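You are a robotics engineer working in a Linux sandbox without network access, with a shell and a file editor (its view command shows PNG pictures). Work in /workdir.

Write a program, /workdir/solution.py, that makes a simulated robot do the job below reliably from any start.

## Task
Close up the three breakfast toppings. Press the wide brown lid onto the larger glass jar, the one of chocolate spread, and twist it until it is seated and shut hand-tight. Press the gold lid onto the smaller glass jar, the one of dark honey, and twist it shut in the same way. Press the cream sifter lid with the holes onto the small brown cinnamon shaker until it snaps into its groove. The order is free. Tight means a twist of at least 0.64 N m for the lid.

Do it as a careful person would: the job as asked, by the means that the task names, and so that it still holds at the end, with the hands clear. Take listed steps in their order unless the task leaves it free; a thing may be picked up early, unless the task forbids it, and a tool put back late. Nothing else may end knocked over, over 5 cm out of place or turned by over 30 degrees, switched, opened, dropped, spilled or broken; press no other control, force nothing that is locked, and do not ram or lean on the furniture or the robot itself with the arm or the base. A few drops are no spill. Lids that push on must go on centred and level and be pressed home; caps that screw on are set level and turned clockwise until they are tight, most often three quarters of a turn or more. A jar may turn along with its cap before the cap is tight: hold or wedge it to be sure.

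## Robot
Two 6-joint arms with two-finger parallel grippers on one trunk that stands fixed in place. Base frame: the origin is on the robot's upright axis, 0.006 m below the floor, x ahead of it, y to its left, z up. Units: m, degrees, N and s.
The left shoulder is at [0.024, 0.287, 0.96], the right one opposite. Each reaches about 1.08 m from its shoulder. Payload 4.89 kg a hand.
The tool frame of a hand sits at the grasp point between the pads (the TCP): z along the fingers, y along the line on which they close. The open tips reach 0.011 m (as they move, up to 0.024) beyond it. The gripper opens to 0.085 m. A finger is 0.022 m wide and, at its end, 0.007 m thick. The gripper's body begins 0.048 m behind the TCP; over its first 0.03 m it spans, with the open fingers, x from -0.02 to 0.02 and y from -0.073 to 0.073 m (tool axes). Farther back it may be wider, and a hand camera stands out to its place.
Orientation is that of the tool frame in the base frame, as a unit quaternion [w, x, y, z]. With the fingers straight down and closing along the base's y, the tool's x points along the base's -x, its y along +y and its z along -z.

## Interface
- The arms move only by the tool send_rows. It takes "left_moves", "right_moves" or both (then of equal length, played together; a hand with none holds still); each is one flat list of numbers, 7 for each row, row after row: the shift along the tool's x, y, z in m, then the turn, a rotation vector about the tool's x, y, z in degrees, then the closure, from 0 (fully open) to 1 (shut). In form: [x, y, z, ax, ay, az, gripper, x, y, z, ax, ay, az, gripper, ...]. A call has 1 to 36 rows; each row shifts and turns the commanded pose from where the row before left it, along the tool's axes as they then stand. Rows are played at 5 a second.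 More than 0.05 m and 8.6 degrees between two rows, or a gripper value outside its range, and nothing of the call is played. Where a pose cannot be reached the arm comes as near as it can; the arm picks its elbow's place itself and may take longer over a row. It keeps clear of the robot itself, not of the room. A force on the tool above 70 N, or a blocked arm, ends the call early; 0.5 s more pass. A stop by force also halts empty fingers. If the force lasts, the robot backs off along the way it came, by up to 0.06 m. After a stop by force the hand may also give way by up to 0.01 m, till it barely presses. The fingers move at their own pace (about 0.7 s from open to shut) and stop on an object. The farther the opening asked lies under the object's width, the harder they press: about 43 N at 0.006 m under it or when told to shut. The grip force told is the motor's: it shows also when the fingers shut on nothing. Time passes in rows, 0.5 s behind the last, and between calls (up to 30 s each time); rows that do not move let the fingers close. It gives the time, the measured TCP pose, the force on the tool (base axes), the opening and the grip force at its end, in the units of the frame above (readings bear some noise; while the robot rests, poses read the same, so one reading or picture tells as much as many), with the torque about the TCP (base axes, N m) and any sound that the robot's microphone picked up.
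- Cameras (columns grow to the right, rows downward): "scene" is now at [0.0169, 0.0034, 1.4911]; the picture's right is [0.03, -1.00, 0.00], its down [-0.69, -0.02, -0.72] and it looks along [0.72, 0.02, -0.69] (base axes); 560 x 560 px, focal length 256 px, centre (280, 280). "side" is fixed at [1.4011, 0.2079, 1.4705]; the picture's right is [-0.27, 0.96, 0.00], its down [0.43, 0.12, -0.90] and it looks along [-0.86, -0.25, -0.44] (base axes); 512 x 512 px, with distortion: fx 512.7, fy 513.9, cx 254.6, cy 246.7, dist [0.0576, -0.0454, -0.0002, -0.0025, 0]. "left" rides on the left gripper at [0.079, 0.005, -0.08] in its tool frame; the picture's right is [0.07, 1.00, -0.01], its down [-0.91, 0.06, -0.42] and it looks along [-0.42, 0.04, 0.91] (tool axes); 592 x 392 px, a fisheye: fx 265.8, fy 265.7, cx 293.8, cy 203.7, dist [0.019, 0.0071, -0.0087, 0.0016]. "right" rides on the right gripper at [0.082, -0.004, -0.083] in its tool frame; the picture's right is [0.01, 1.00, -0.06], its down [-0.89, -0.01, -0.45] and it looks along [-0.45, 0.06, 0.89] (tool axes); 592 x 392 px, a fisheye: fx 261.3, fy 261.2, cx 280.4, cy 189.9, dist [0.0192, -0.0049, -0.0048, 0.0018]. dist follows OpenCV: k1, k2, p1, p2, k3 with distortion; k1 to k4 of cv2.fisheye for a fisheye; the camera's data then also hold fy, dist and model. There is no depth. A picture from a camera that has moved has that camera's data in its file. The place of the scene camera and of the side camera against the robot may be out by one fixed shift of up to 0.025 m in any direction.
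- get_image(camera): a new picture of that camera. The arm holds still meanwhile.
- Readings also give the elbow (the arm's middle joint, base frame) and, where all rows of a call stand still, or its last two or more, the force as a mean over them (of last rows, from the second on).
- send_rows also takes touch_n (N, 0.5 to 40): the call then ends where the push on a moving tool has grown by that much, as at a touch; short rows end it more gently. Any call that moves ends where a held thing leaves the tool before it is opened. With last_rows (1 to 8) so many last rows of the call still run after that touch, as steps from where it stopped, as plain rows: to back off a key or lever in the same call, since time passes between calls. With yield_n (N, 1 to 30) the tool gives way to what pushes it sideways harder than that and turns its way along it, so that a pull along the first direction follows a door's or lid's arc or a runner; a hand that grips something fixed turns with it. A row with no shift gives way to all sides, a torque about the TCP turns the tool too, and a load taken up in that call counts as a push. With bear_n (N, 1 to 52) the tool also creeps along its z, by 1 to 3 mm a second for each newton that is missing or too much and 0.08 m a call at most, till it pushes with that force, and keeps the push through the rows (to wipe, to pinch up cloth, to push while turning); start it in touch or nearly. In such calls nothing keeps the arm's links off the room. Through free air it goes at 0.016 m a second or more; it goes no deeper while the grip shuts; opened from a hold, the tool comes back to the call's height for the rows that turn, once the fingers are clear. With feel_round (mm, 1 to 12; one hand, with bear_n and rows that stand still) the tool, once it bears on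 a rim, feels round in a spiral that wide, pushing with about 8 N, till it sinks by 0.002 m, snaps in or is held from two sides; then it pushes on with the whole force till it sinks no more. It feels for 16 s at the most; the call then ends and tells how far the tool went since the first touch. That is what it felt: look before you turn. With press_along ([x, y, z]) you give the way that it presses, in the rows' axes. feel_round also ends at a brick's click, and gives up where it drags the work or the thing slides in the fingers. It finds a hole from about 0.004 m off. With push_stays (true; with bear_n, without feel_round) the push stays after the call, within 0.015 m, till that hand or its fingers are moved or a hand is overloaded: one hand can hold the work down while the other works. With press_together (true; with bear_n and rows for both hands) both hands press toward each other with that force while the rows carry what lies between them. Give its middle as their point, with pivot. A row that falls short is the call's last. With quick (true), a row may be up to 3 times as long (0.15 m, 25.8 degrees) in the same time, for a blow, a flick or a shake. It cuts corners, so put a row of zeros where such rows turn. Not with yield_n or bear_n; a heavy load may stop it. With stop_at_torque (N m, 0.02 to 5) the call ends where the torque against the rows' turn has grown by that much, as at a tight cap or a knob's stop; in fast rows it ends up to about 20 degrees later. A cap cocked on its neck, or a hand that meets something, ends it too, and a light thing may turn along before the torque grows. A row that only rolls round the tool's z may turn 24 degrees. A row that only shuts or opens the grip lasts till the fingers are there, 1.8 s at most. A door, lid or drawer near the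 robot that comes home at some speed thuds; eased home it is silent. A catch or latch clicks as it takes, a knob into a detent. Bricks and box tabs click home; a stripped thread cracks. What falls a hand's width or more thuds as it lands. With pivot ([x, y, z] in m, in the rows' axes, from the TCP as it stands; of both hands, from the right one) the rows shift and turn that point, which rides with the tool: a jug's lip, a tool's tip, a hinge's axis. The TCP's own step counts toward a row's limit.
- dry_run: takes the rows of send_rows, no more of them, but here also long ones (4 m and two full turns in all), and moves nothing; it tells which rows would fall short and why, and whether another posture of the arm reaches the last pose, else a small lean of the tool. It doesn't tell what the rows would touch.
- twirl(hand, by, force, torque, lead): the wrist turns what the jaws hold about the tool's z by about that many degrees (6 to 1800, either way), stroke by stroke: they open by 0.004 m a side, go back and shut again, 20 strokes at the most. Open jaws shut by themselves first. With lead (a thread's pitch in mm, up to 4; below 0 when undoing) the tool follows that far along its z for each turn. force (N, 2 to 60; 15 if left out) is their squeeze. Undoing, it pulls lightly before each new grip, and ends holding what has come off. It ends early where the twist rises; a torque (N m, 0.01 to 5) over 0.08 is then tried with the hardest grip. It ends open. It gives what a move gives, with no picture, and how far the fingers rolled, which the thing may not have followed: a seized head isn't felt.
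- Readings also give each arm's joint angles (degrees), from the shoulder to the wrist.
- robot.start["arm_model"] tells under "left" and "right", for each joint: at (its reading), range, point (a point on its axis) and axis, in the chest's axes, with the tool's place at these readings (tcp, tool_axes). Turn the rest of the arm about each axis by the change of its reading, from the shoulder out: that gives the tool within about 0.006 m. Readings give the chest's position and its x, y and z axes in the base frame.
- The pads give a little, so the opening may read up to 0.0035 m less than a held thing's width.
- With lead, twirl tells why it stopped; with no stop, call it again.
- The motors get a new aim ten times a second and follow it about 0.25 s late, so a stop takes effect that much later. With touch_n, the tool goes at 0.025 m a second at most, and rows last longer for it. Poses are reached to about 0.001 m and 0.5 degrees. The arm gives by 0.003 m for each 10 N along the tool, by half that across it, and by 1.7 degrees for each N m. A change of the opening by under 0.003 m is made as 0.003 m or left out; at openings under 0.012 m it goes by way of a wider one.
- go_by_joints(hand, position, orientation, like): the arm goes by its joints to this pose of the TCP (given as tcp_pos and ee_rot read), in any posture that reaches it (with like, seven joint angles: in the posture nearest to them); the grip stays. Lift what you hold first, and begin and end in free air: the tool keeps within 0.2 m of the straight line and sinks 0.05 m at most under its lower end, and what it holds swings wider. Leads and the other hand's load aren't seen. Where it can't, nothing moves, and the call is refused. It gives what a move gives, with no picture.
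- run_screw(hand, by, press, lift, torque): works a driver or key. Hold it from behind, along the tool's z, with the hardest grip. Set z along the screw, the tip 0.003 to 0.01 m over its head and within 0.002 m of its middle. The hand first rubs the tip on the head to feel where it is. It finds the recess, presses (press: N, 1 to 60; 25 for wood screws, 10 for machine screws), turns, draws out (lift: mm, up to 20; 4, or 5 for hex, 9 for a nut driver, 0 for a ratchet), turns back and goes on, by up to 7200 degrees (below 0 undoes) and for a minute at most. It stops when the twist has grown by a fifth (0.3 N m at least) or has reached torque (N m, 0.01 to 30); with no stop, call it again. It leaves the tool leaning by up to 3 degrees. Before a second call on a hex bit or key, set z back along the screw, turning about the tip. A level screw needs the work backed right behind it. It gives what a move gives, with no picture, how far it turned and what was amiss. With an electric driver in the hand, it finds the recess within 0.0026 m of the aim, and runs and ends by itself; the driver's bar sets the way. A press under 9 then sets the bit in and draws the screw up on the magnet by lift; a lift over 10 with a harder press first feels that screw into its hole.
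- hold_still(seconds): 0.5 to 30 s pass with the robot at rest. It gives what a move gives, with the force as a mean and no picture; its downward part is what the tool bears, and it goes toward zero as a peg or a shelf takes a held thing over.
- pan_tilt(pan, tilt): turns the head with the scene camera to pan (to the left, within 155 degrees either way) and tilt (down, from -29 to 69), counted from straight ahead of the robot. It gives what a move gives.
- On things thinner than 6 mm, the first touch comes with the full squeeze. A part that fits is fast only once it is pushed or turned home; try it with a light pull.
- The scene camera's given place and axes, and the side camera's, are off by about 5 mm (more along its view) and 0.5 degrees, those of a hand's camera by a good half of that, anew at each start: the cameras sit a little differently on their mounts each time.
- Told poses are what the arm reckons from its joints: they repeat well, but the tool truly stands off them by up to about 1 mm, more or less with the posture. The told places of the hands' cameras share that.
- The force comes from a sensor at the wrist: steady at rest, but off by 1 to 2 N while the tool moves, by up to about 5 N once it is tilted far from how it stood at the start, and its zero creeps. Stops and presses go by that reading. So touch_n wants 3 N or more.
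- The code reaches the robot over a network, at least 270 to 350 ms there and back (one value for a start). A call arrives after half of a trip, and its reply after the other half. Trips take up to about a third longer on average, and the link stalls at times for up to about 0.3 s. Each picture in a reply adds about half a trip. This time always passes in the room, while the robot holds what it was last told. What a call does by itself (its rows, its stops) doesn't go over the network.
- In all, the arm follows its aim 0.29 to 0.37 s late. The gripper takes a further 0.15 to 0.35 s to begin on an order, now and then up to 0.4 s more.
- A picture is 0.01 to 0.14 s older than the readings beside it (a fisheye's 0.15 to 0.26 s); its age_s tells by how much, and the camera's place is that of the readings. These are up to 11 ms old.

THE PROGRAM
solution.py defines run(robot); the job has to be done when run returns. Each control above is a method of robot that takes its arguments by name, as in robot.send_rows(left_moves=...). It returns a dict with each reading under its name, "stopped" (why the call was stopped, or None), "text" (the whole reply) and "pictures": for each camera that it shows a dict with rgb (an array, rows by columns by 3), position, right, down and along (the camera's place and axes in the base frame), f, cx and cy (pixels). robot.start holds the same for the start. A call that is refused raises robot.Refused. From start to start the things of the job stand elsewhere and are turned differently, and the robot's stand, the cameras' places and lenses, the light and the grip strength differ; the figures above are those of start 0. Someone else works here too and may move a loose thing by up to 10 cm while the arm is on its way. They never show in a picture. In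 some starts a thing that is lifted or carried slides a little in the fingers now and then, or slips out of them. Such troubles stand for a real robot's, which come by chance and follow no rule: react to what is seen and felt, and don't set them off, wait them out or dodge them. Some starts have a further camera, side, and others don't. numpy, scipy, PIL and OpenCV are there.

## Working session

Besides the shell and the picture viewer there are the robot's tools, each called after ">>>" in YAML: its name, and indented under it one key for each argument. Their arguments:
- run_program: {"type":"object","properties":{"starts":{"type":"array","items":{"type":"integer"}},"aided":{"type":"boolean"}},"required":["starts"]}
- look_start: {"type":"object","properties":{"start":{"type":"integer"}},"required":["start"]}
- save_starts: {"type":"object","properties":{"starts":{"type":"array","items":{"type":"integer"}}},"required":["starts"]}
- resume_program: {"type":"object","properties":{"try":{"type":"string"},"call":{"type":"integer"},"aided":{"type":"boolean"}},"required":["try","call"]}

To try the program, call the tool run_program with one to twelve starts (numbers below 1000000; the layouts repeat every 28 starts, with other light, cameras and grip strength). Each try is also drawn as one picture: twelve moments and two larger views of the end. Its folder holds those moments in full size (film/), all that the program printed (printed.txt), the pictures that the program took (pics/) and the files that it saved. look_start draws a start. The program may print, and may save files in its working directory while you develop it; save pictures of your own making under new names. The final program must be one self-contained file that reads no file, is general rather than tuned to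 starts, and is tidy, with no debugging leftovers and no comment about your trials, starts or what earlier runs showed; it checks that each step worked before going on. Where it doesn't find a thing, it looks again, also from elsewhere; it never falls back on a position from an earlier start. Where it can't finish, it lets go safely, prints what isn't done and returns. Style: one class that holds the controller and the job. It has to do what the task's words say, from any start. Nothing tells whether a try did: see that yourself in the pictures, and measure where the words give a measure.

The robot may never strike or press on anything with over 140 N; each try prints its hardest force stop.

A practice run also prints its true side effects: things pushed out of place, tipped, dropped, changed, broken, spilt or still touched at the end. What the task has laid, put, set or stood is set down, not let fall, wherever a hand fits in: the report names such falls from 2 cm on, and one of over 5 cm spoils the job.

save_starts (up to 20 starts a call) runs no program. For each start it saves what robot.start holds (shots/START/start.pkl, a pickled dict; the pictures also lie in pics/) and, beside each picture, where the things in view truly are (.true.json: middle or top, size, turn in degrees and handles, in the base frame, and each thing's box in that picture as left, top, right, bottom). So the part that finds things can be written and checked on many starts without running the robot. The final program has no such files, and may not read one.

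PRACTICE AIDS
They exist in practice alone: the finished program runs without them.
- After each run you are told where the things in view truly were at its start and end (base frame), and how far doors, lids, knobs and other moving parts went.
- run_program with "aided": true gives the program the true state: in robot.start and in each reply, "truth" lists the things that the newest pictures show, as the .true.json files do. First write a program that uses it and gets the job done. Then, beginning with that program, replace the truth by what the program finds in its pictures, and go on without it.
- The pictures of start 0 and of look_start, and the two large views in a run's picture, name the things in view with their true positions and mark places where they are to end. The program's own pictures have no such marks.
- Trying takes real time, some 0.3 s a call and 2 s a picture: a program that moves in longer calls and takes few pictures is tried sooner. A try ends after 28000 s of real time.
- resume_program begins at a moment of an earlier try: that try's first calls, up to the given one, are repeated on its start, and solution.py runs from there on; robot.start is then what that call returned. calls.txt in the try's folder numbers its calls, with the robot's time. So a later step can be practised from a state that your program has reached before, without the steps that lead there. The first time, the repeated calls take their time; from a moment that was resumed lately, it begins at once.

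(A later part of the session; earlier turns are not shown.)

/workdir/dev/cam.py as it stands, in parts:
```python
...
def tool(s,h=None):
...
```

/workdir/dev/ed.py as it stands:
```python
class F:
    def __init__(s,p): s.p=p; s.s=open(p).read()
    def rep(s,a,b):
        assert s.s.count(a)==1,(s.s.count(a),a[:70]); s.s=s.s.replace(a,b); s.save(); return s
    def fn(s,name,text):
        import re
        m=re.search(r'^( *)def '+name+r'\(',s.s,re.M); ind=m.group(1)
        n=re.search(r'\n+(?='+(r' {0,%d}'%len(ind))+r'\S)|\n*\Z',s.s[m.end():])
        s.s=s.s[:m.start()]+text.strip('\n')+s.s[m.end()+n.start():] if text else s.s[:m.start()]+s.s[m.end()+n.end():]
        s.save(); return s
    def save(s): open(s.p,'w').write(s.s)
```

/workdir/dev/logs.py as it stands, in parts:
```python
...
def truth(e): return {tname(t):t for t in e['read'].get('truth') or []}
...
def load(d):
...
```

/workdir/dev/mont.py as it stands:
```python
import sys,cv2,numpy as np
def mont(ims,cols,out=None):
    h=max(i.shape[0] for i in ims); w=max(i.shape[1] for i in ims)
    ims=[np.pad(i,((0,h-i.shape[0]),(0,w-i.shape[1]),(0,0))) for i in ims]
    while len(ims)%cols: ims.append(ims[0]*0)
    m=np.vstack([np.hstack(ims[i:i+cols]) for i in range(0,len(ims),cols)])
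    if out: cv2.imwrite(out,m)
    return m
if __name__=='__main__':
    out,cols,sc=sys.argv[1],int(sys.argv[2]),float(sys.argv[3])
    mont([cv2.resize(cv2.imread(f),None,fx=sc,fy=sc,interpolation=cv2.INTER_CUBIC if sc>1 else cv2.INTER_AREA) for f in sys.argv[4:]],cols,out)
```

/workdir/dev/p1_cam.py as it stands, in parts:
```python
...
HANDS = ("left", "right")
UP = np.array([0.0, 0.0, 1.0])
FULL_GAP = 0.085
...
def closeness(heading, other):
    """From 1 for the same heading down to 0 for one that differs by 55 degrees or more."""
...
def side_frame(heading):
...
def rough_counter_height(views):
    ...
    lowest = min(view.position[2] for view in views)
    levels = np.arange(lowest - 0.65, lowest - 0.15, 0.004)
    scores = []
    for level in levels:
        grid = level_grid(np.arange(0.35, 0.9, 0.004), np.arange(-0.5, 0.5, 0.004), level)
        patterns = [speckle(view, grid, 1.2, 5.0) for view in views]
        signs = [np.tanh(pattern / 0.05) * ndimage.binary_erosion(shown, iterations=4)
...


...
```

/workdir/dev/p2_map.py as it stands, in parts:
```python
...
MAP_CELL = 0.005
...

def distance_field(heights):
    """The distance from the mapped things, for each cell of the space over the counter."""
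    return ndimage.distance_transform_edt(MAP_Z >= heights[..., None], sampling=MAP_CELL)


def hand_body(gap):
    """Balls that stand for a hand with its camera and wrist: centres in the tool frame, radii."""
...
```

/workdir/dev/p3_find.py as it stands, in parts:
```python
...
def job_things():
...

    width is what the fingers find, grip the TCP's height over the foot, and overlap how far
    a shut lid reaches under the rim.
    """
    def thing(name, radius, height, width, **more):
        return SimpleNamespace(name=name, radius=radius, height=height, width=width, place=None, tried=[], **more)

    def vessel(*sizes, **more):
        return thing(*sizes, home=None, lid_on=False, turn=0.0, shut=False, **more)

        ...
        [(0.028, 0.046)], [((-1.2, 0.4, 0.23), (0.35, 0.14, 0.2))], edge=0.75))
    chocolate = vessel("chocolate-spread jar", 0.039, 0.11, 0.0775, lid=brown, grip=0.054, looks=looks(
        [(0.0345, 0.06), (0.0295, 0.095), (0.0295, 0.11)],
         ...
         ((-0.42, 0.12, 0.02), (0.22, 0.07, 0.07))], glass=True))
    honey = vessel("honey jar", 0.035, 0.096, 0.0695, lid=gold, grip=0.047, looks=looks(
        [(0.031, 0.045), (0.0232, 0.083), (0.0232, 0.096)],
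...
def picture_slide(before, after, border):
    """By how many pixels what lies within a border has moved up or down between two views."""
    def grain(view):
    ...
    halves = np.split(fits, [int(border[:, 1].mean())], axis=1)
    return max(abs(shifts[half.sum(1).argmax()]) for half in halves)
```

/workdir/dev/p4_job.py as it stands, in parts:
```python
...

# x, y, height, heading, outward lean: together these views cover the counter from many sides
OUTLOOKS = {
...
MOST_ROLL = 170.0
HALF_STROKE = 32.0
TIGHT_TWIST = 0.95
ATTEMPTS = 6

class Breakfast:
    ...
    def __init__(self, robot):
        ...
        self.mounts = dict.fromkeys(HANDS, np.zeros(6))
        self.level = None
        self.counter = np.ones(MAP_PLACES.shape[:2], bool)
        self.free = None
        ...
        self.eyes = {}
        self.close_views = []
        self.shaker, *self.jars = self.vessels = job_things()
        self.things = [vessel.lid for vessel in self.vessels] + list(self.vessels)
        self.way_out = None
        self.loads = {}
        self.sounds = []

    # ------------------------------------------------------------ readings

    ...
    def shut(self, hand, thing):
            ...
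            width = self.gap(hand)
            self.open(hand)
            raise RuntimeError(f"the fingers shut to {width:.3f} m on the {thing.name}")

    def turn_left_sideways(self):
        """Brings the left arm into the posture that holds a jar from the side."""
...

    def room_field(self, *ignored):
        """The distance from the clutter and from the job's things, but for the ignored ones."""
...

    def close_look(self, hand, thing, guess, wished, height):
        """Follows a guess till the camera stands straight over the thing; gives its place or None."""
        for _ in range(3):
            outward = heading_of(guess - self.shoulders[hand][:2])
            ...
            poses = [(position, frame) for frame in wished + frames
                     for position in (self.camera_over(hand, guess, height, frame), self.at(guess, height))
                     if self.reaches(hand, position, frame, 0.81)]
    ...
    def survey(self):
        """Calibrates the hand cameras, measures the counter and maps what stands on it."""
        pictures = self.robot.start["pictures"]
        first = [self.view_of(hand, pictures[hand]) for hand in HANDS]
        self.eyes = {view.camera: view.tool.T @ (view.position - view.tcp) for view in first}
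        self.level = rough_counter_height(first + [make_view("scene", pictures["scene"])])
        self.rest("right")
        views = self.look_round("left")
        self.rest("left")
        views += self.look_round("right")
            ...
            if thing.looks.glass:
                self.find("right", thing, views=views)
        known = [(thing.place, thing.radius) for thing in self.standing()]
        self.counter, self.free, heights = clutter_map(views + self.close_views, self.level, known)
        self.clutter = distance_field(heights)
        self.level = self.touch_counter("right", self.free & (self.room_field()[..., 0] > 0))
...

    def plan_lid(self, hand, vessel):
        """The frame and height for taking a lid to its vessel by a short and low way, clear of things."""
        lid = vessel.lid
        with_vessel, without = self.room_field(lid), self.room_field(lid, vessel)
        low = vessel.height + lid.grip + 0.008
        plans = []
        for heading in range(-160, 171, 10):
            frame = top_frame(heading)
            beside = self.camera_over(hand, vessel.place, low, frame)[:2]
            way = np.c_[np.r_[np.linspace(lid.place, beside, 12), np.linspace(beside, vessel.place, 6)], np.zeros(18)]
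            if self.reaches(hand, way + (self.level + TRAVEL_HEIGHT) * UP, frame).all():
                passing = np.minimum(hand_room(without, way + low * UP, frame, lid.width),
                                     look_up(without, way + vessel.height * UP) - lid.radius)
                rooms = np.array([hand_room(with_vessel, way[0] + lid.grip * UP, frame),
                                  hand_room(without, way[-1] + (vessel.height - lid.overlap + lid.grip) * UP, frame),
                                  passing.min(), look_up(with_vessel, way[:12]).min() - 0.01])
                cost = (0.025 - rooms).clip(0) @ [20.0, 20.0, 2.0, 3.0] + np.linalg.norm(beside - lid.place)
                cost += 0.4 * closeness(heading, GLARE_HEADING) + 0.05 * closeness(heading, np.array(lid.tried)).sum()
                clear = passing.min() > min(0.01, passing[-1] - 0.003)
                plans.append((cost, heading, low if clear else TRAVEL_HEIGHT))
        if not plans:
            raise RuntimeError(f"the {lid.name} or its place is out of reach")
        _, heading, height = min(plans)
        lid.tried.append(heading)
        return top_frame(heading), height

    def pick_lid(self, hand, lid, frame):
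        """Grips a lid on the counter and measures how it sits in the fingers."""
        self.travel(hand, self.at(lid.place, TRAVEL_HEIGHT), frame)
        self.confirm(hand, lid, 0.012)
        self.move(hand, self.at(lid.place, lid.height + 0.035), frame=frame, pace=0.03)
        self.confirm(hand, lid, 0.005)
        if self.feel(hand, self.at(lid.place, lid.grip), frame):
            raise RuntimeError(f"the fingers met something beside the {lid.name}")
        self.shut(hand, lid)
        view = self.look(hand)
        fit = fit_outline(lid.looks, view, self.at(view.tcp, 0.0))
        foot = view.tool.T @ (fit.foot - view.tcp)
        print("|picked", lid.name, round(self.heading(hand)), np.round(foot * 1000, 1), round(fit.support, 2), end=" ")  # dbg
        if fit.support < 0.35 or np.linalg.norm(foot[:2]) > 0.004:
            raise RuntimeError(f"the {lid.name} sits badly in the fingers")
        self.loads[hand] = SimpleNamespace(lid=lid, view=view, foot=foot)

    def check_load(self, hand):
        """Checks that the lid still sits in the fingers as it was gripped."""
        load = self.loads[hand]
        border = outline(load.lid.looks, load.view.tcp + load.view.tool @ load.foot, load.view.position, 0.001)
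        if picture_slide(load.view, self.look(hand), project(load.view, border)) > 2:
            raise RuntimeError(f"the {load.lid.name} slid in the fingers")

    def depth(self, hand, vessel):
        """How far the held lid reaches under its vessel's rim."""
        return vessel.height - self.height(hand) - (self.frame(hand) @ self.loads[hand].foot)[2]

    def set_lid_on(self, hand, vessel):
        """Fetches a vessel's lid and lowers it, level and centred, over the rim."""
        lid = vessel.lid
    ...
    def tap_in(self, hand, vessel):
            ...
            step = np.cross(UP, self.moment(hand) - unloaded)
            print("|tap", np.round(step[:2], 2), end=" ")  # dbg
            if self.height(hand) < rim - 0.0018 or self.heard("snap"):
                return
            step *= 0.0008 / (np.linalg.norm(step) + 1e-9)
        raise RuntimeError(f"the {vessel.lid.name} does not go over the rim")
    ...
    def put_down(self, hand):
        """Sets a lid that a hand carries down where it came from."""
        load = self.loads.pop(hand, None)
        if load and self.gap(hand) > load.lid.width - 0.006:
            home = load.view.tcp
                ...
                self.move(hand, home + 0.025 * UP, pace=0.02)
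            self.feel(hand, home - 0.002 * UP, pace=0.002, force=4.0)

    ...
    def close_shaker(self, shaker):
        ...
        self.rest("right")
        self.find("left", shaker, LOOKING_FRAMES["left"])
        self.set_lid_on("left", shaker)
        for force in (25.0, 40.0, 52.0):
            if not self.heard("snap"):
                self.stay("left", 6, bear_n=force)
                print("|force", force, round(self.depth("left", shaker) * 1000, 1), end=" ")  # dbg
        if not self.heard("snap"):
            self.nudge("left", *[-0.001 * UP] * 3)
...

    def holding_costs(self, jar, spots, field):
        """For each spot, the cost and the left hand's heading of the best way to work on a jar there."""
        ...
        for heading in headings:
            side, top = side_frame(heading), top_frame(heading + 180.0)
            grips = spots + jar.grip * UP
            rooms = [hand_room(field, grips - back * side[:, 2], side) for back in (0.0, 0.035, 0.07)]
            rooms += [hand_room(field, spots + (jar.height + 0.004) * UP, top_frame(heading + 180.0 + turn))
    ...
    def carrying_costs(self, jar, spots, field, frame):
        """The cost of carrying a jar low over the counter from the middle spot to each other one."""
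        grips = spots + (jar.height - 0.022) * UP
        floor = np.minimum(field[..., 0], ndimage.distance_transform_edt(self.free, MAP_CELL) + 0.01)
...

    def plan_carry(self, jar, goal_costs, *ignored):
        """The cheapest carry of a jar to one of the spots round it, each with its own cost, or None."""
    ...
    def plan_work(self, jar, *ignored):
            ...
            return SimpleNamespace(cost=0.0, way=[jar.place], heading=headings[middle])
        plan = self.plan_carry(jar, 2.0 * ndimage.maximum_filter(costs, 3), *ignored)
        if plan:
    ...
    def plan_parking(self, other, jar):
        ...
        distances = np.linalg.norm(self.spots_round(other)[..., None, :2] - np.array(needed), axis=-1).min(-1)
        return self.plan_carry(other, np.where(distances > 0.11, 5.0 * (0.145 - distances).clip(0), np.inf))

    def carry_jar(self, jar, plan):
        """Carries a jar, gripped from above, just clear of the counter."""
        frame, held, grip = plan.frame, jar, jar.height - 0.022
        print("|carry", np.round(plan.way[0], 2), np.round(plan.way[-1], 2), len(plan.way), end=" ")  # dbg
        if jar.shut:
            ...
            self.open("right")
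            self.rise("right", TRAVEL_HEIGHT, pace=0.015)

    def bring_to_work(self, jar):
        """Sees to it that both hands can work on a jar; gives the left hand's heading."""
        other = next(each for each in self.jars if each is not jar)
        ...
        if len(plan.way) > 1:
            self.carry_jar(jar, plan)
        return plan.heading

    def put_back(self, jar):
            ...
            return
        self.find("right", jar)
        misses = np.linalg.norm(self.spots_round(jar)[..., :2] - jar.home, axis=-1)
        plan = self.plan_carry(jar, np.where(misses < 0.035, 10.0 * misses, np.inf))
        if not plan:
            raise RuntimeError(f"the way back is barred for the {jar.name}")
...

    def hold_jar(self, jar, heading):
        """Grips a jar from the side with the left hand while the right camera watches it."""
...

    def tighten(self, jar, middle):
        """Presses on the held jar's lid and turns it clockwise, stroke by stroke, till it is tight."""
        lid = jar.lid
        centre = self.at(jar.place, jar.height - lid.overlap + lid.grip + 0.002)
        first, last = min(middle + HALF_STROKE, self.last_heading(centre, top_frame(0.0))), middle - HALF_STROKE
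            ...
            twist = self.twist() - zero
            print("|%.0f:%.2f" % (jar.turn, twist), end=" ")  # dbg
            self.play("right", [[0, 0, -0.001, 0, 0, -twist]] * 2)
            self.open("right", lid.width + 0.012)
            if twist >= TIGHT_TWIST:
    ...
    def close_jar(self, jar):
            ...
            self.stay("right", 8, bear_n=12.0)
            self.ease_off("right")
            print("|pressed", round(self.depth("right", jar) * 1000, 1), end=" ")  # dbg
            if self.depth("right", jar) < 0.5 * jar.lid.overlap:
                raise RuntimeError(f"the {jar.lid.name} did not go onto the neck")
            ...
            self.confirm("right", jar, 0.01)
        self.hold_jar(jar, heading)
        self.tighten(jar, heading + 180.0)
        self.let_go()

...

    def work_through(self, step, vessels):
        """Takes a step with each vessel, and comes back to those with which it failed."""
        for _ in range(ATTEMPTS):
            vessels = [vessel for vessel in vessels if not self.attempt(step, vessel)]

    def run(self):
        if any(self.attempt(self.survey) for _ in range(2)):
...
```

View /tmp/a.png

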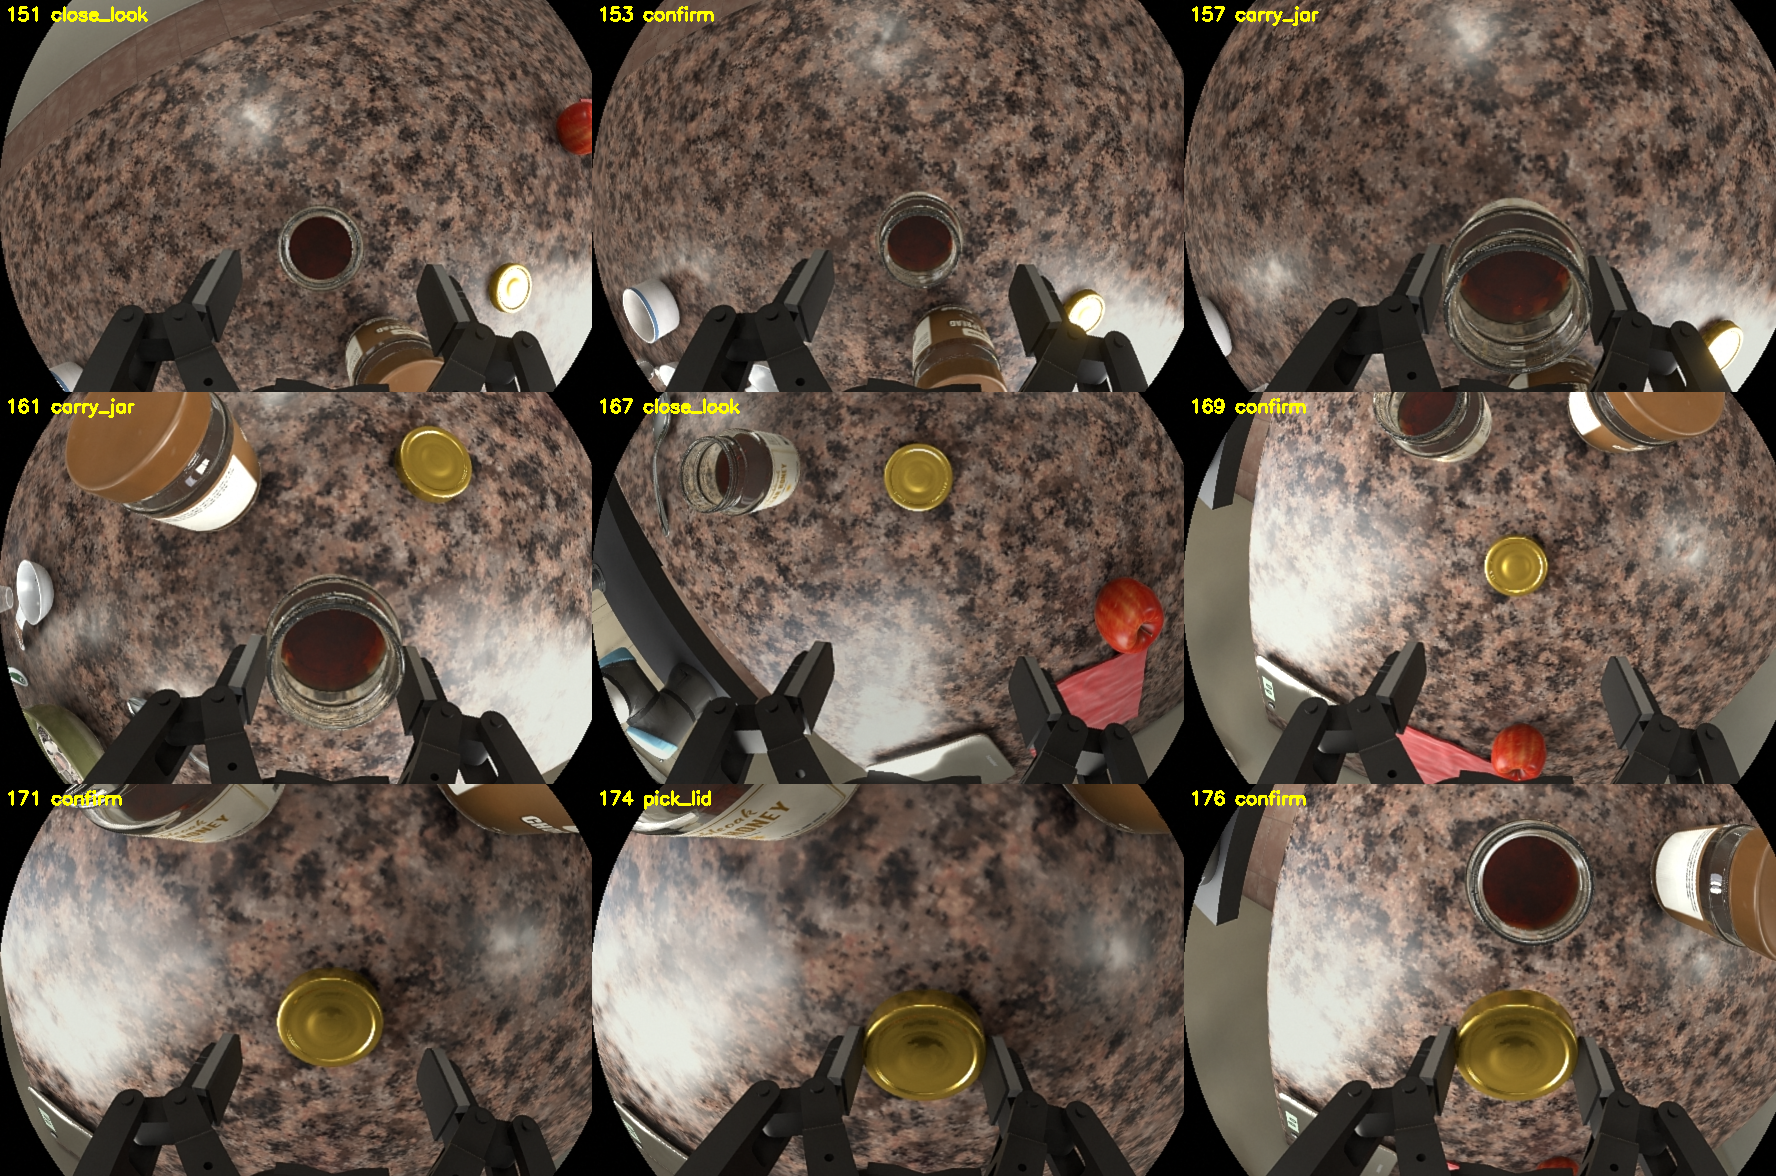

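```bash
cd /workdir/dev; cat > t27.py <<'E'
from logs import *
rows=[]
for d in sorted(sum([glob.glob('../runs/'+g) for g in sys.argv[1:]],[])):
    L=load(d); out=None
    for e in L:
        r=e['read']; w=e['where']
        if e['name']=='get_image' or 'carry_jar' not in w: continue
        if 'shut' in w:
            R=Rotation.from_quat(np.roll(r['right_ee_rot'],-1)).as_matrix(); out=['back' if 'put_back' in w else 'to',round(np.degrees(np.arccos(-R[2,2]))),round(r['right_finger_gap']*1000,1),round(r['right_wrist_force'][2])]; tilt=0
        if out:
            tilt=max([tilt]+[t['tilt'] for n,t in truth(e).items() if n in('choc','honey')])
            if w[-1]=='feel': rows.append(out+[round(r['right_finger_gap']*1000,1),tilt,d[17:]]); out=None
print(' | '.join(' '.join(map(str,r)) for r in sorted(rows)))
E
python t27.py '01[56]*'
```

```text
back 20 58.9 3 58.9 1 11 | back 20 59.2 0 59.2 1 17 | back 35 58.3 0 58.3 1 1 | back 35 58.7 2 58.7 1 14 | back 35 58.8 1 58.8 0 16 | back 35 58.8 4 58.8 0 5 | back 35 59.1 4 59.1 0 0 | back 35 59.3 -1 59.3 0 7 | back 35 59.6 0 59.6 90 8 | back 35 72.3 4 72.3 0 0 | back 35 72.5 2 72.5 0 1 | back 35 73.6 -1 73.6 0 7 | back 35 73.6 0 73.6 0 12 | back 35 73.7 1 73.7 1 13 | back 35 73.7 2 73.7 0 17 | back 45 58.4 3 58.4 1 15 | back 45 58.7 1 58.3 0 10 | back 45 58.9 2 58.9 1 9 | back 45 58.9 3 58.3 0 12 | back 45 59.1 2 59.1 0 13 | back 45 73.3 0 73.3 0 11 | to 20 67.6 0 63.2 0 17 | to 20 69.2 0 69.2 1 11 | to 35 67.5 1 67.5 0 16 | to 35 67.7 1 67.7 0 0 | to 35 68.9 1 68.9 0 7 | to 35 69.5 1 69.5 0 14 | to 35 69.5 1 69.5 0 8 | to 35 69.6 -1 69.6 1 1 | to 35 69.6 2 69.6 0 5 | to 35 72.5 0 72.5 0 1 | to 35 75.2 -1 75.2 0 12 | to 35 75.7 -1 75.7 0 17 | to 35 75.7 -1 75.7 0 7 | to 35 75.9 2 75.9 1 13 | to 35 76.6 0 76.6 0 0 | to 35 76.9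 3 76.9 1 8 | to 45 68.0 0 67.7 4 12 | to 45 69.4 2 68.3 1 9 | to 45 69.5 2 68.8 1 10 | to 45 69.6 2 69.6 0 15 | to 45 75.6 0 75.6 0 11 | to 55 67.5 2 67.5 5 13
```

```bash
cd /workdir/dev; cp p4_job.py /tmp/p4_016.py; python - <<'E'
from ed import F
# ---- map: signed distances
f=F('p2_map.py')
f.fn('distance_field','''
def distance_field(heights):
    """The distance from the mapped things for each cell over the counter; below zero inside them."""
    air = MAP_Z >= heights[..., None]
    return ndimage.distance_transform_edt(air, MAP_CELL) - ndimage.distance_transform_edt(~air, MAP_CELL)
''')
# ---- rough height
f=F('p1_cam.py')
f.rep('''    levels = np.arange(lowest - 0.65, lowest - 0.15, 0.004)
    scores = []
    for level in levels:
        grid = level_grid(np.arange(0.35, 0.9, 0.004), np.arange(-0.5, 0.5, 0.004), level)
''','''    levels = np.arange(lowest - 0.65, lowest - 0.15, 0.002)
    scores = []
    for level in levels:
        grid = level_grid(np.arange(0.42, 0.9, 0.003), np.arange(-0.65, 0.05, 0.003), level)
''')
# ---- things
f=F('p3_find.py')
f.rep('''    width is what the fingers find, grip the TCP's height over the foot, and overlap how far
    a shut lid reaches under the rim.
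''','''    width is what the fingers find, grip the TCP's height over the foot (top_grip for a jar that
    is carried), overlap how far a shut lid reaches under the rim, and base the foot's height.
''')
f.rep('width=width, place=None, tried=[], **more)','width=width,\n                               place=None, base=0.0, tried=[], **more)')
f.rep('lid=brown, grip=0.054, looks','lid=brown, grip=0.054, top_grip=0.087, looks')
f.rep('lid=gold, grip=0.047, looks','lid=gold, grip=0.047, top_grip=0.069, looks')
f.rep('''    """By how many pixels what lies within a border has moved up or down between two views."""''',
 '''    """By how many pixels the upper and the lower half of a patch have moved down between two views."""''')
f.rep('return max(abs(shifts[half.sum(1).argmax()]) for half in halves)','return [shifts[half.sum(1).argmax()] for half in halves]')
# ---- job
f=F('p4_job.py')
f.fn('room_field','''
    def room_field(self, *ignored, slack=0.0):
        """The distance from the clutter, shrunk by a slack, and from the job's things but the ignored."""
        field = self.clutter + slack
        for thing in self.standing(*ignored):
            aside = np.linalg.norm(MAP_PLACES - thing.place, axis=-1, keepdims=True) - thing.radius
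            over = MAP_Z - thing.base - thing.looks.circles[:, 1].max()
            inside = np.maximum(aside, over).clip(max=0)
            field = np.minimum(field, np.hypot(aside.clip(0), over.clip(0)) + inside)
        return field
''')
f.fn('look','''
    def picture(self, hand):
        reply = self.robot.get_image(camera=hand)
        self.sounds.append(str(reply.get("heard", "")))
        return self.view_of(hand, reply["pictures"][hand])

    def look(self, hand):
        view = self.picture(hand)
        add_tint(view, self.level)
        return view
''')
f.fn('spot','''
    def sightings(self, thing, view, near, base):
        """The outlines in a view that fit a thing whose foot is at some height near a place."""
        cells = self.unclaimed(thing, near, 0.14) if base == 0 else np.linalg.norm(MAP_PLACES - near, axis=-1) < 0.04
        guesses = candidates(thing.looks, [view], self.level + base, cells)
        if any(np.linalg.norm(guess - near) < 0.03 for guess in guesses):
            guesses.append(near)
        fits = [fit_outline(thing.looks, view, self.at(guess, base)) for guess in guesses]
        return [fit for fit in fits if fit.support > 0.45 and abs(fit.grow) < 0.003]

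    def spot(self, thing, view, near):
        """The place at which a view shows a thing standing near a place, or None."""
        fits = self.sightings(thing, view, near, thing.base)
        fits.sort(key=lambda fit: 3.0 * np.linalg.norm(fit.foot[:2] - near) - fit.support)
        return fits[0].foot[:2] if fits else None
''')
f.rep('''        pictures = self.robot.start["pictures"]
        first = [self.view_of(hand, pictures[hand]) for hand in HANDS]
        self.eyes = {view.camera: view.tool.T @ (view.position - view.tcp) for view in first}
        self.level = rough_counter_height(first + [make_view("scene", pictures["scene"])])
        self.rest("right")
        views = self.look_round("left")
''','''        views = []
        for place in FIRST_OUTLOOKS:
            self.move("right", np.r_[place, self.robot.start["right_tcp_pos"][2]], frame=top_frame(0.0))
            views.append(self.picture("right"))
        self.level = rough_counter_height(views)
        self.rest("right")
        views = self.look_round("left")
''')
f.rep('# x, y, height, heading, outward','FIRST_OUTLOOKS = [(0.48, -0.22), (0.58, -0.32), (0.5, -0.42)]\n# x, y, height, heading, outward')
f.rep('''        self.level = None
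''','''        self.level = min(self.position(hand)[2] for hand in HANDS) - 0.24
''')
f.fn('plan_lid','''
    def plan_lid(self, hand, vessel):
        """The frame and height for taking a lid to its vessel by a short and low way, clear of things."""
        lid = vessel.lid
        with_vessel, without = self.room_field(lid), self.room_field(lid, vessel)
        solid = self.room_field(lid, vessel if lid.base else None, slack=0.02)
        low, gap = vessel.height + lid.grip + 0.013, min(lid.width + FINGER_PLAY, FULL_GAP)
        grip, seat = np.r_[lid.place, lid.base + lid.grip], np.r_[vessel.place, vessel.height - lid.overlap + lid.grip]
        plans = []
        for heading in range(-160, 171, 10):
            frame = top_frame(heading)
            beside = self.camera_over(hand, vessel.place, low, frame)[:2]
            way = np.c_[np.r_[np.linspace(lid.place, beside, 12), np.linspace(beside, vessel.place, 6)], np.zeros(18)]
            reached = self.reaches(hand, way + (self.level + TRAVEL_HEIGHT) * UP, frame).all()
            if reached and hand_room(solid, grip, frame, gap) > 0.004:
                passing = np.minimum(hand_room(without, way + low * UP, frame, lid.width),
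                                     look_up(without, way + vessel.height * UP) - lid.radius)
                rooms = np.array([hand_room(with_vessel, grip, frame, gap), hand_room(without, seat, frame, gap),
                                  passing.min(), look_up(with_vessel, way[:12]).min() - 0.01])
                cost = (0.025 - rooms).clip(0) @ [20.0, 20.0, 2.0, 3.0] + 100.0 * (0.008 - rooms[:2]).clip(0).sum()
                cost += np.linalg.norm(beside - lid.place) + 0.4 * closeness(heading, GLARE_HEADING)
                cost += 0.05 * closeness(heading, np.array(lid.tried)).sum()
                clear = passing.min() > min(0.01, passing[-1] - 0.003)
                plans.append((cost, heading, low if clear else TRAVEL_HEIGHT))
        if not plans:
            raise RuntimeError(f"there is no room to take the {lid.name} to its place")
        _, heading, height = min(plans)
        lid.tried.append(heading)
        return top_frame(heading), height
''')
f.rep('HALF_STROKE = 32.0\n','FINGER_PLAY = 0.014\nHALF_STROKE = 32.0\n')
f.fn('pick_lid','''
    def pick_lid(self, hand, lid, frame):
        """Grips a lid and measures how it sits in the fingers."""
        self.closure[hand] = max(0.0, 1.0 - (lid.width + FINGER_PLAY) / FULL_GAP)
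        self.travel(hand, self.at(lid.place, max(TRAVEL_HEIGHT, lid.base + 0.07)), frame)
        for within, height in ((0.012, lid.height + 0.035), (0.005, lid.grip)):
            self.confirm(hand, lid, within)
            if self.feel(hand, self.at(lid.place, lid.base + height), frame):
                raise RuntimeError(f"the hand met something beside the {lid.name}")
        before = self.position(hand)
        self.shut(hand, lid)
        view = self.look(hand)
        fit = fit_outline(lid.looks, view, self.at(view.tcp, lid.base))
        foot = view.tool.T @ (fit.foot - view.tcp)
        print("|picked", lid.name[:3], round(self.heading(hand)), round(fit.support, 2), end=" ")  # dbg
        if fit.support < 0.35 or np.linalg.norm(foot[:2]) > 0.004 or np.linalg.norm(view.tcp - before) > 0.003:
            raise RuntimeError(f"the {lid.name} sits badly in the fingers")
        self.loads[hand] = SimpleNamespace(lid=lid, view=view, gripped=fit.foot, foot=foot)
''')
f.fn('check_load','''
    def check_load(self, hand):
        """Measures how far the lid has slid along the fingers, and checks that it is still level."""
        load = self.loads[hand]
        view, top = load.view, load.gripped + load.lid.height * UP
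        border = project(view, outline(load.lid.looks, load.gripped, view.position, 0.001))
        shifts = picture_slide(view, self.picture(hand), border)
        if np.abs(shifts).max() > 1: print("|slid", *shifts, end=" ")  # dbg
        if np.ptp(shifts) > 4 or self.gap(hand) < load.lid.width - 0.006:
            raise RuntimeError(f"the {load.lid.name} has turned in the fingers")
        rise = 0.001 * np.mean(shifts) / (project(view, top + 0.001 * UP) - project(view, top))[1]
        load.foot = view.tool.T @ (load.gripped + rise * UP - view.tcp)
''')
f.fn('set_lid_on','''
    def lid_lies_on(self, hand, vessel):
        """Whether a lid that was taken before has come to lie on its vessel; if so, measures where."""
        lid = vessel.lid
        lid.base = 0.0
        if vessel.lid_on or not lid.tried or vessel.place is None:
            return False
        frame = top_frame(lid.tried[-1])
        self.travel(hand, self.camera_over(hand, vessel.place, TRAVEL_HEIGHT, frame), frame)
        view = self.look(hand)
        fits = [fit for depth in (0.0, 0.8 * lid.overlap)
                for fit in self.sightings(lid, view, vessel.place, vessel.height - depth)]
        if fits:
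            foot = min(fits, key=lambda fit: abs(fit.grow)).foot
            lid.place, lid.base = foot[:2], foot[2] - self.level
            print("|lies on", np.round(foot, 4), [round(fit.grow * 1000, 1) for fit in fits], end=" ")  # dbg
        return bool(fits)

    def set_lid_on(self, hand, vessel):
        """Fetches a vessel's lid and lowers it, level and centred, over the rim."""
        lid = vessel.lid
        if not lid.base:
            self.find(hand, lid, LOOKING_FRAMES[hand])
        frame, height = self.plan_lid(hand, vessel)
        self.pick_lid(hand, lid, frame)
        frame = self.loads[hand].view.tool
        self.move(hand, self.at(lid.place, height), self.camera_over(hand, vessel.place, height, frame), pace=0.02)
        if self.gap(hand) < lid.width - 0.006:
            raise RuntimeError(f"the {lid.name} has left the fingers")
        self.confirm(hand, vessel, 0.015)
        over_rim = self.at(vessel.place, vessel.height + 0.011) - frame @ self.loads[hand].foot
        self.move(hand, self.at(over_rim, height), over_rim, frame=frame, pace=0.02)
        self.check_load(hand)
        self.sounds.clear()
        if not self.nudge(hand, *[-0.0015 * UP] * 26, touch_n=4.0):
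            raise RuntimeError(f"the {vessel.name} is not under the lid")
        self.check_load(hand)
        print("|d", round(self.depth(hand, vessel) * 1000, 1), end=" ")  # dbg
        if self.depth(hand, vessel) < 0.45 * lid.overlap:
            self.tap_in(hand, vessel)
''')
f.rep('''            print("|tap", np.round(step[:2], 2), end=" ")  # dbg
            if self.height(hand) < rim - 0.0018 or self.heard("snap"):
                return
''','''            print("t", end="")  # dbg
            if self.height(hand) < rim - 0.0018 or self.heard("snap"):
                return
            rim = max(rim, self.height(hand))
''')
f.rep('''        self.open(hand)
        self.rise(hand, TRAVEL_HEIGHT)
        self.look(hand)  # dbg
''','''        self.open(hand, self.gap(hand) + FINGER_PLAY)
        self.rise(hand, TRAVEL_HEIGHT)
        self.closure[hand] = 0.0
        self.look(hand)  # dbg
''')
f.rep('if load and self.gap(hand) > load.lid.width - 0.006:','if load and self.gap(hand) > 0.001:')
f.rep('"""Sets a lid that a hand carries down where it came from."""','"""Sets what a hand has picked up down where it came from."""')
f.rep('self.feel(hand, home - 0.002 * UP, pace=0.002, force=4.0)','self.feel(hand, home - 0.005 * UP, pace=0.002, force=4.0)')
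f.rep('''        self.find("left", shaker, LOOKING_FRAMES["left"])
''','''        if not self.lid_lies_on("left", shaker):
            self.find("left", shaker, LOOKING_FRAMES["left"])
''')
f.rep('''                print("|force", force, round(self.depth("left", shaker) * 1000, 1), end=" ")  # dbg
''','''                print("|f", force, end=" ")  # dbg
''')
f.rep('''        self.find("right", jar)
        heading = self.bring_to_work(jar)
        print("|heading", heading, end=" ")  # dbg
''','''        if not self.lid_lies_on("right", jar):
            self.find("right", jar)
            self.bring_to_work(jar)
''')
f.rep('''            self.ease_off("right")
            print("|pressed"''','''            self.ease_off("right")
            self.check_load("right")
            print("|pressed"''')
f.rep('''        self.hold_jar(jar, heading)
        self.tighten(jar, heading + 180.0)
''','''        self.hold_jar(jar)
        self.tighten(jar)
''')
f.rep('''Sees to it that both hands can work on a jar; gives the left hand's heading.''','''Sees to it that both hands can work on a jar, and chooses the left hand's heading.''')
f.rep('        return plan.heading\n','        jar.heading = plan.heading\n')
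f.rep('def hold_jar(self, jar, heading):','def hold_jar(self, jar):')
f.rep('''        side, top = side_frame(heading), top_frame(heading + 180.0)

''','''        side, top = side_frame(jar.heading), top_frame(jar.heading + 180.0)

''')
f.rep('def tighten(self, jar, middle):','def tighten(self, jar):')
f.rep('''        lid = jar.lid
        centre''','''        lid, middle = jar.lid, jar.heading + 180.0
        centre''')
f.rep('''            print("|%.0f:%.2f" % (jar.turn, twist), end=" ")  # dbg
''','''            if twist > 0.2: print("|%.0f:%.2f" % (jar.turn, twist), end=" ")  # dbg
''')
f.rep('self.open("right", lid.width + 0.012)','self.open("right", lid.width + FINGER_PLAY)')
f.rep('grips = spots + (jar.height - 0.022) * UP','grips = spots + jar.top_grip * UP')
f.rep('plan.frame, jar, jar.height - 0.022','plan.frame, jar, jar.top_grip')
f.rep('''print("|carry", np.round(plan.way[0], 2), np.round(plan.way[-1], 2), len(plan.way), end=" ")''','''print("|carry", jar.name[:3], len(plan.way), end=" ")''')
f.rep('''            self.rise("right", TRAVEL_HEIGHT, pace=0.015)
''','''            self.rise("right", TRAVEL_HEIGHT, pace=0.015)
        self.confirm("right", jar, 0.008)
''')
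f.rep('''            self.carry_jar(jar, plan)
            self.confirm("right", jar, 0.01)
''','''            self.carry_jar(jar, plan)
''')
f.rep('''    def plan_carry(self''','''    def crowding_costs(self, jar):
        """For each spot round a jar, the cost of standing it there, near lids that are still to be taken."""
        spots = self.spots_round(jar)[..., :2]
        costs = np.zeros(spots.shape[:2])
        for lid in self.standing(*self.vessels):
            distances = np.linalg.norm(spots - lid.place, axis=-1)
            costs += np.where(distances > 0.1, 6.0 * (0.135 - distances).clip(0), np.inf)
        return costs

    def plan_carry(self''')
f.rep('2.0 * ndimage.maximum_filter(costs, 3), *ignored)','2.0 * ndimage.maximum_filter(costs, 3) + self.crowding_costs(jar), *ignored)')
f.rep('''        return self.plan_carry(other, np.where(distances > 0.11, 5.0 * (0.145 - distances).clip(0), np.inf))
''','''        costs = np.where(distances > 0.11, 5.0 * (0.145 - distances).clip(0), np.inf)
        return self.plan_carry(other, costs + self.crowding_costs(other))
''')
F('p3_find.py').rep('home=None, lid_on=False','home=None, heading=None, lid_on=False')
E
cat t20.py
```

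```text
from state import *
import time
ims=[]
for d in sorted(sum((glob.glob('../runs/'+a) for a in sys.argv[1:]),[])):
    J=job_of(d); im=draw(J); out=[]; t=time.time()
    def lidplan(h,v):
        fr,ht=J.plan_lid(h,v); out.append('h%.0f%s'%(swing_and_heading(fr)[1],'^'*(ht==.16))); cv2.polylines(im,[np.array([pix(p) for p in (v.lid.place,J.camera_over(h,v.place,0,fr),v.place)])],False,(255,255,255),1); v.lid.place=None
    def do(j,p,col):
        out.append(None if p is None else round(float(p.cost),2))
        if p and len(p.way)>1:
            cv2.polylines(im,[np.array([pix(k) for k in p.way])],False,col,1); j.home=j.place if j.home is None else j.home; j.place=p.way[-1]
    lidplan('left',J.shaker); sideways(J)
    for jar,other,col in zip(J.jars,J.jars[::-1],((0,255,0),(0,255,255))):
        p=J.plan_work(jar)
        if not p: out.append('park'); do(other,J.plan_parking(other,jar),(0,0,255)); p=J.plan_work(jar)
        do(jar,p,col)
        if p: lidplan('right',jar)
    for jar in J.jars[::-1]:
        if jar.home is not None:
            m=np.linalg.norm(J.spots_round(jar)[...,:2]-jar.home,axis=-1); out.append('back'); do(jar,J.plan_carry(jar,np.where(m<.035,10*m,np.inf)),(255,200,0))
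    print(d[-11:],*out,'%.0fs'%(time.time()-t)); cv2.putText(im,d[-7:],(5,15),0,.5,(255,255,255)); ims.append(im)
mont(ims,3,'/tmp/a.png')
```

```bash
cd /workdir/dev; python - <<'E'
import json,glob,collections
print(collections.Counter((json.load(open(f)).get('model'),) for f in glob.glob('/workdir/runs/*/pics/000_left.json')+glob.glob('/workdir/runs/*/pics/000_right.json')))
from ed import F
f=F('p4_job.py')
f.fn('find','''
    def find(self, hand, thing, views=None):
        """Measures where a thing stands now; where it isn't as expected, looks round for it."""
        def trials():
            if thing.place is not None:
                yield thing.place
            if views:
                yield from self.guesses(thing, views)
            yield from self.guesses(thing, self.look_round(hand, 0.02))

        for guess in trials():
            place = self.close_look(hand, thing, guess)
            if place is not None:
                thing.place = place
                return
        raise RuntimeError(f"the {thing.name} is not to be seen")
''')
f.rep('''    def close_look(self, hand, thing, guess, wished, height):
        """Follows a guess till the camera stands straight over the thing; gives its place or None."""
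''','''    def close_look(self, hand, thing, guess):
        """Follows a guess till the camera stands straight over the thing; gives its place or None."""
        wished = [] if any(thing is jar for jar in self.jars) else [LOOKING_FRAMES[hand]]
''')
f.rep('''in (self.camera_over(hand, guess, height, frame), self.at(guess, height))''','''in (self.camera_over(hand, guess, TRAVEL_HEIGHT, frame),
                                      self.at(guess, TRAVEL_HEIGHT))''')
f.rep('self.find("right", thing, views=views)','self.find("right", thing, views)')
f.rep('self.find(hand, lid, LOOKING_FRAMES[hand])','self.find(hand, lid)')
f.rep('self.find("left", shaker, LOOKING_FRAMES["left"])','self.find("left", shaker)')
f.rep('''            self.find("right", jar)
            self.bring_to_work(jar)
''','''            self.find_jars()
            self.bring_to_work(jar)
''')
f.rep('''        self.find("right", jar)
        misses''','''        self.find_jars()
        misses''')
f.rep('''    def holding_costs(''','''    def find_jars(self):
        """Measures anew where the jars and their loose lids stand."""
        for thing in [jar.lid for jar in self.jars if not jar.lid_on] + self.jars:
            self.find("right", thing)

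    def holding_costs(''')
f.fn('work_through','''
    def work_through(self, step, vessels):
        """Takes a step with each vessel, and comes back once to those with which it kept failing."""
        for _ in range(2):
            vessels = [vessel for vessel in vessels if not any(self.attempt(step, vessel) for _ in range(ATTEMPTS))]
''')
f.rep('ATTEMPTS = 6','ATTEMPTS = 3')
f.rep('''        if not self.heard("snap"):
            raise RuntimeError("the sifter lid did not snap in")
''','''        if not self.heard("snap"):
            del self.loads["left"]
            raise RuntimeError("the sifter lid did not snap in")
''')
E
python moved.py '0[01][0-5]_*' 0.02 2>&1 | grep -v '^\.\.' | head; python t20.py '016_start[3589]' '016_start1[0-7]' '015*' '014_start[46]' '011*' '012*'
```

```text
Counter({('fisheye',): 90})
Traceback (most recent call last):
  File "/workdir/dev/moved.py", line 3, in <module>
    L=load(d); last={}; thr=float(sys.argv[2]) if len(sys.argv)>2 else 0.003
  File "/workdir/dev/logs.py", line 13, in load
    L=pickle.load(open(d+'/log.pkl','rb'))
                  ~~~~^^^^^^^^^^^^^^^^^^^
FileNotFoundError: [Errno 2] No such file or directory: '../runs/002_start0/log.pkl'
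011_start28 h120 0.17 h170 0.38 h-30 back 0.37 back 0.15 13s
011_start31 h50 0.0 h10 0.0 h-10 7s
011_start33 h50 0.0 h170 0.58 h30 back 0.36 10s
011_start35 h40 0.0 h-70 1.39 h-40 back 0.8 11s
011_start37 h50 0.0 h170 0.57 h-0^ back 0.51 11s
011_start40 h80 0.06 h160 0.36 h170 back 0.27 back 0.04 13s
012_start30 h20 0.0 h-80 0.49 h100 back 0.4 10s
012_start33 h60 0.0 h170 0.59 h30 back 0.38 10s
/014_start4 h-50^ 0.0 h170 0.45 h-50 back 0.42 11s
/014_start6 h30^ 0.13 h170 0.39 h-60 back 0.37 back 0.11 13s
/015_start0 h110 0.17 h170 0.22 h140 back 0.11 back 0.15 13s
/015_start1 h60 0.0 h50^ park 0.15 0.35 h10 back 0.31 back 0.16 22s
015_start13 h130 0.05 h170 0.84 h-70 back 0.63 back 0.04 13s
/015_start7 h40 0.0 h-70 park 0.1 0.35 h170^ back 0.29 back 0.1 22s
016_start10 h60 0.0 h170 0.4 h80^ back 0.33 9s
016_start11 h70 0.35 h-70 0.4 h110 back 0.31 back 0.23 12s
016_start12 h80 0.06 h170 0.36 h-60^ back 0.28 back 0.05 12s
016_start14 h40 0.0 h-70 0.82 h-30 back 0.6 9s
016_start15 h-100^ 0.0 h160 0.54 h50 back 0.52 9s
016_start16 h-90^ 0.0 h170 0.13 h-70 back 0.05 11s
016_start17 h70 0.16 h170 0.55 h-60 back 0.48 back 0.14 13s
/016_start3 h50 0.0 h10 0.0 h-10 7s
/016_start5 h60 0.0 h170 0.47 h40 back 0.37 9s
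/016_start8 h-130^ 0.29 h150 0.53 h100 back 0.44 back 0.19 12s
/016_start9 h60 0.0 h170 0.55 h-10 back 0.5 9s
```

```bash
cd /workdir/dev; cat > t28.py <<'E'
from state import *
ims=[]
for a in sys.argv[1:]:
    J=job_of('../runs/'+a); self=J; vessel=J.shaker; hand='left'; lid=vessel.lid; print(a,lid.place,vessel.place,J.T['sifter']['centre'],J.T['shaker']['centre'])
    with_vessel, without = self.room_field(lid), self.room_field(lid, vessel)
    low, gap = vessel.height + lid.grip + 0.013, min(lid.width + FINGER_PLAY, FULL_GAP)
    grip, seat = np.r_[lid.place, lid.base + lid.grip], np.r_[vessel.place, vessel.height - lid.overlap + lid.grip]
    for heading in range(-160, 171, 30):
        frame = top_frame(heading); beside = self.camera_over(hand, vessel.place, low, frame)[:2]
        way = np.c_[np.r_[np.linspace(lid.place, beside, 12), np.linspace(beside, vessel.place, 6)], np.zeros(18)]
        passing = np.minimum(hand_room(without, way + low * UP, frame, lid.width),look_up(without, way + vessel.height * UP) - lid.radius)
        print(heading,(1000*np.array([hand_room(with_vessel, grip, frame, gap), hand_room(without, seat, frame, gap),passing.min(), look_up(with_vessel, way[:12]).min() - 0.01])).round(),end=' ')
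    print(); ims.append(draw(J,5)[250:,:750])
mont(ims,2,'/tmp/a.png')
E
python t28.py 016_start15 016_start8 014_start4 016_start16
```

```text
016_start15 [0.545 0.295] [0.495 0.195] [0.544, 0.296, 0.921] [0.496, 0.199, 0.937]
-160 [ 31. -20. -25.  -5.] -130 [ 36.   5. -30. -23.] -100 [ 27.  11. -54. -32.] -70 [ 22.   5. -71. -48.] -40 [ 10. -16. -37.   0.] -10 [ 10. -25. -25.  -5.] 20 [ 31. -20. -16.   1.] 50 [36. -7. -1. 40.] 80 [ 36. -15.  -1.  41.] 110 [ 29. -11.  -5.  40.] 140 [ 10. -16. -16.  34.] 170 [ 10. -25. -25.  17.] 
016_start8 [0.415 0.37 ] [0.44 0.25] [0.413, 0.369, 0.916] [0.44, 0.248, 0.932]
-160 [  5. -11. -27.  12.] -130 [ 16.  -2. -47. -17.] -100 [-14.  -2. -55. -32.] -70 [-18. -10. -38. -32.] -40 [ 14. -25. -29.  -8.] -10 [  7. -25. -25. -17.] 20 [  5. -11. -12. -15.] 50 [ 16. -15.  -1.  26.] 80 [ 31. -15.  -1.  29.] 110 [ 31. -15. -10.  30.] 140 [ 21. -25. -21.  33.] 170 [  7. -25. -25.  29.] 
014_start4 [0.515 0.26 ] [0.465 0.14 ] [0.515, 0.257, 0.918] [0.466, 0.139, 0.934]
-160 [ 29. -25. -30.  -2.] -130 [ 48. -14. -35. -26.] -100 [ 64.  -2. -50. -27.] -70 [ 49.  -2. -66. -46.] -40 [ 27.  -5. -40. -15.] -10 [ 27. -25. -25.  30.] 20 [ 29. -25. -25.  36.] 50 [ 48. -14. -14.  41.] 80 [ 51. -15.  -1.  39.] 110 [ 49. -15.  -1.  39.] 140 [27. -5. -5. 34.] 170 [ 27. -25. -25.  19.] 
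016_start16 [0.545 0.285] [0.485 0.18 ] [0.542, 0.286, 0.927] [0.487, 0.18, 0.943]
-160 [ 11. -18. -32. -12.] -130 [  7.  -1. -49. -32.] -100 [  7.  -1. -69. -46.] -70 [ 34. -10. -40.  -5.] -40 [ 19. -25. -32. -28.] -10 [ 19. -29. -27. -15.] 20 [ 11. -18. -16.  19.] 50 [  7. -15.  -1.  45.] 80 [  7. -15.  -1.  44.] 110 [ 34. -11. -10.  41.] 140 [ 19. -25. -25.  31.] 170 [ 19. -29. -27.  12.] 
```

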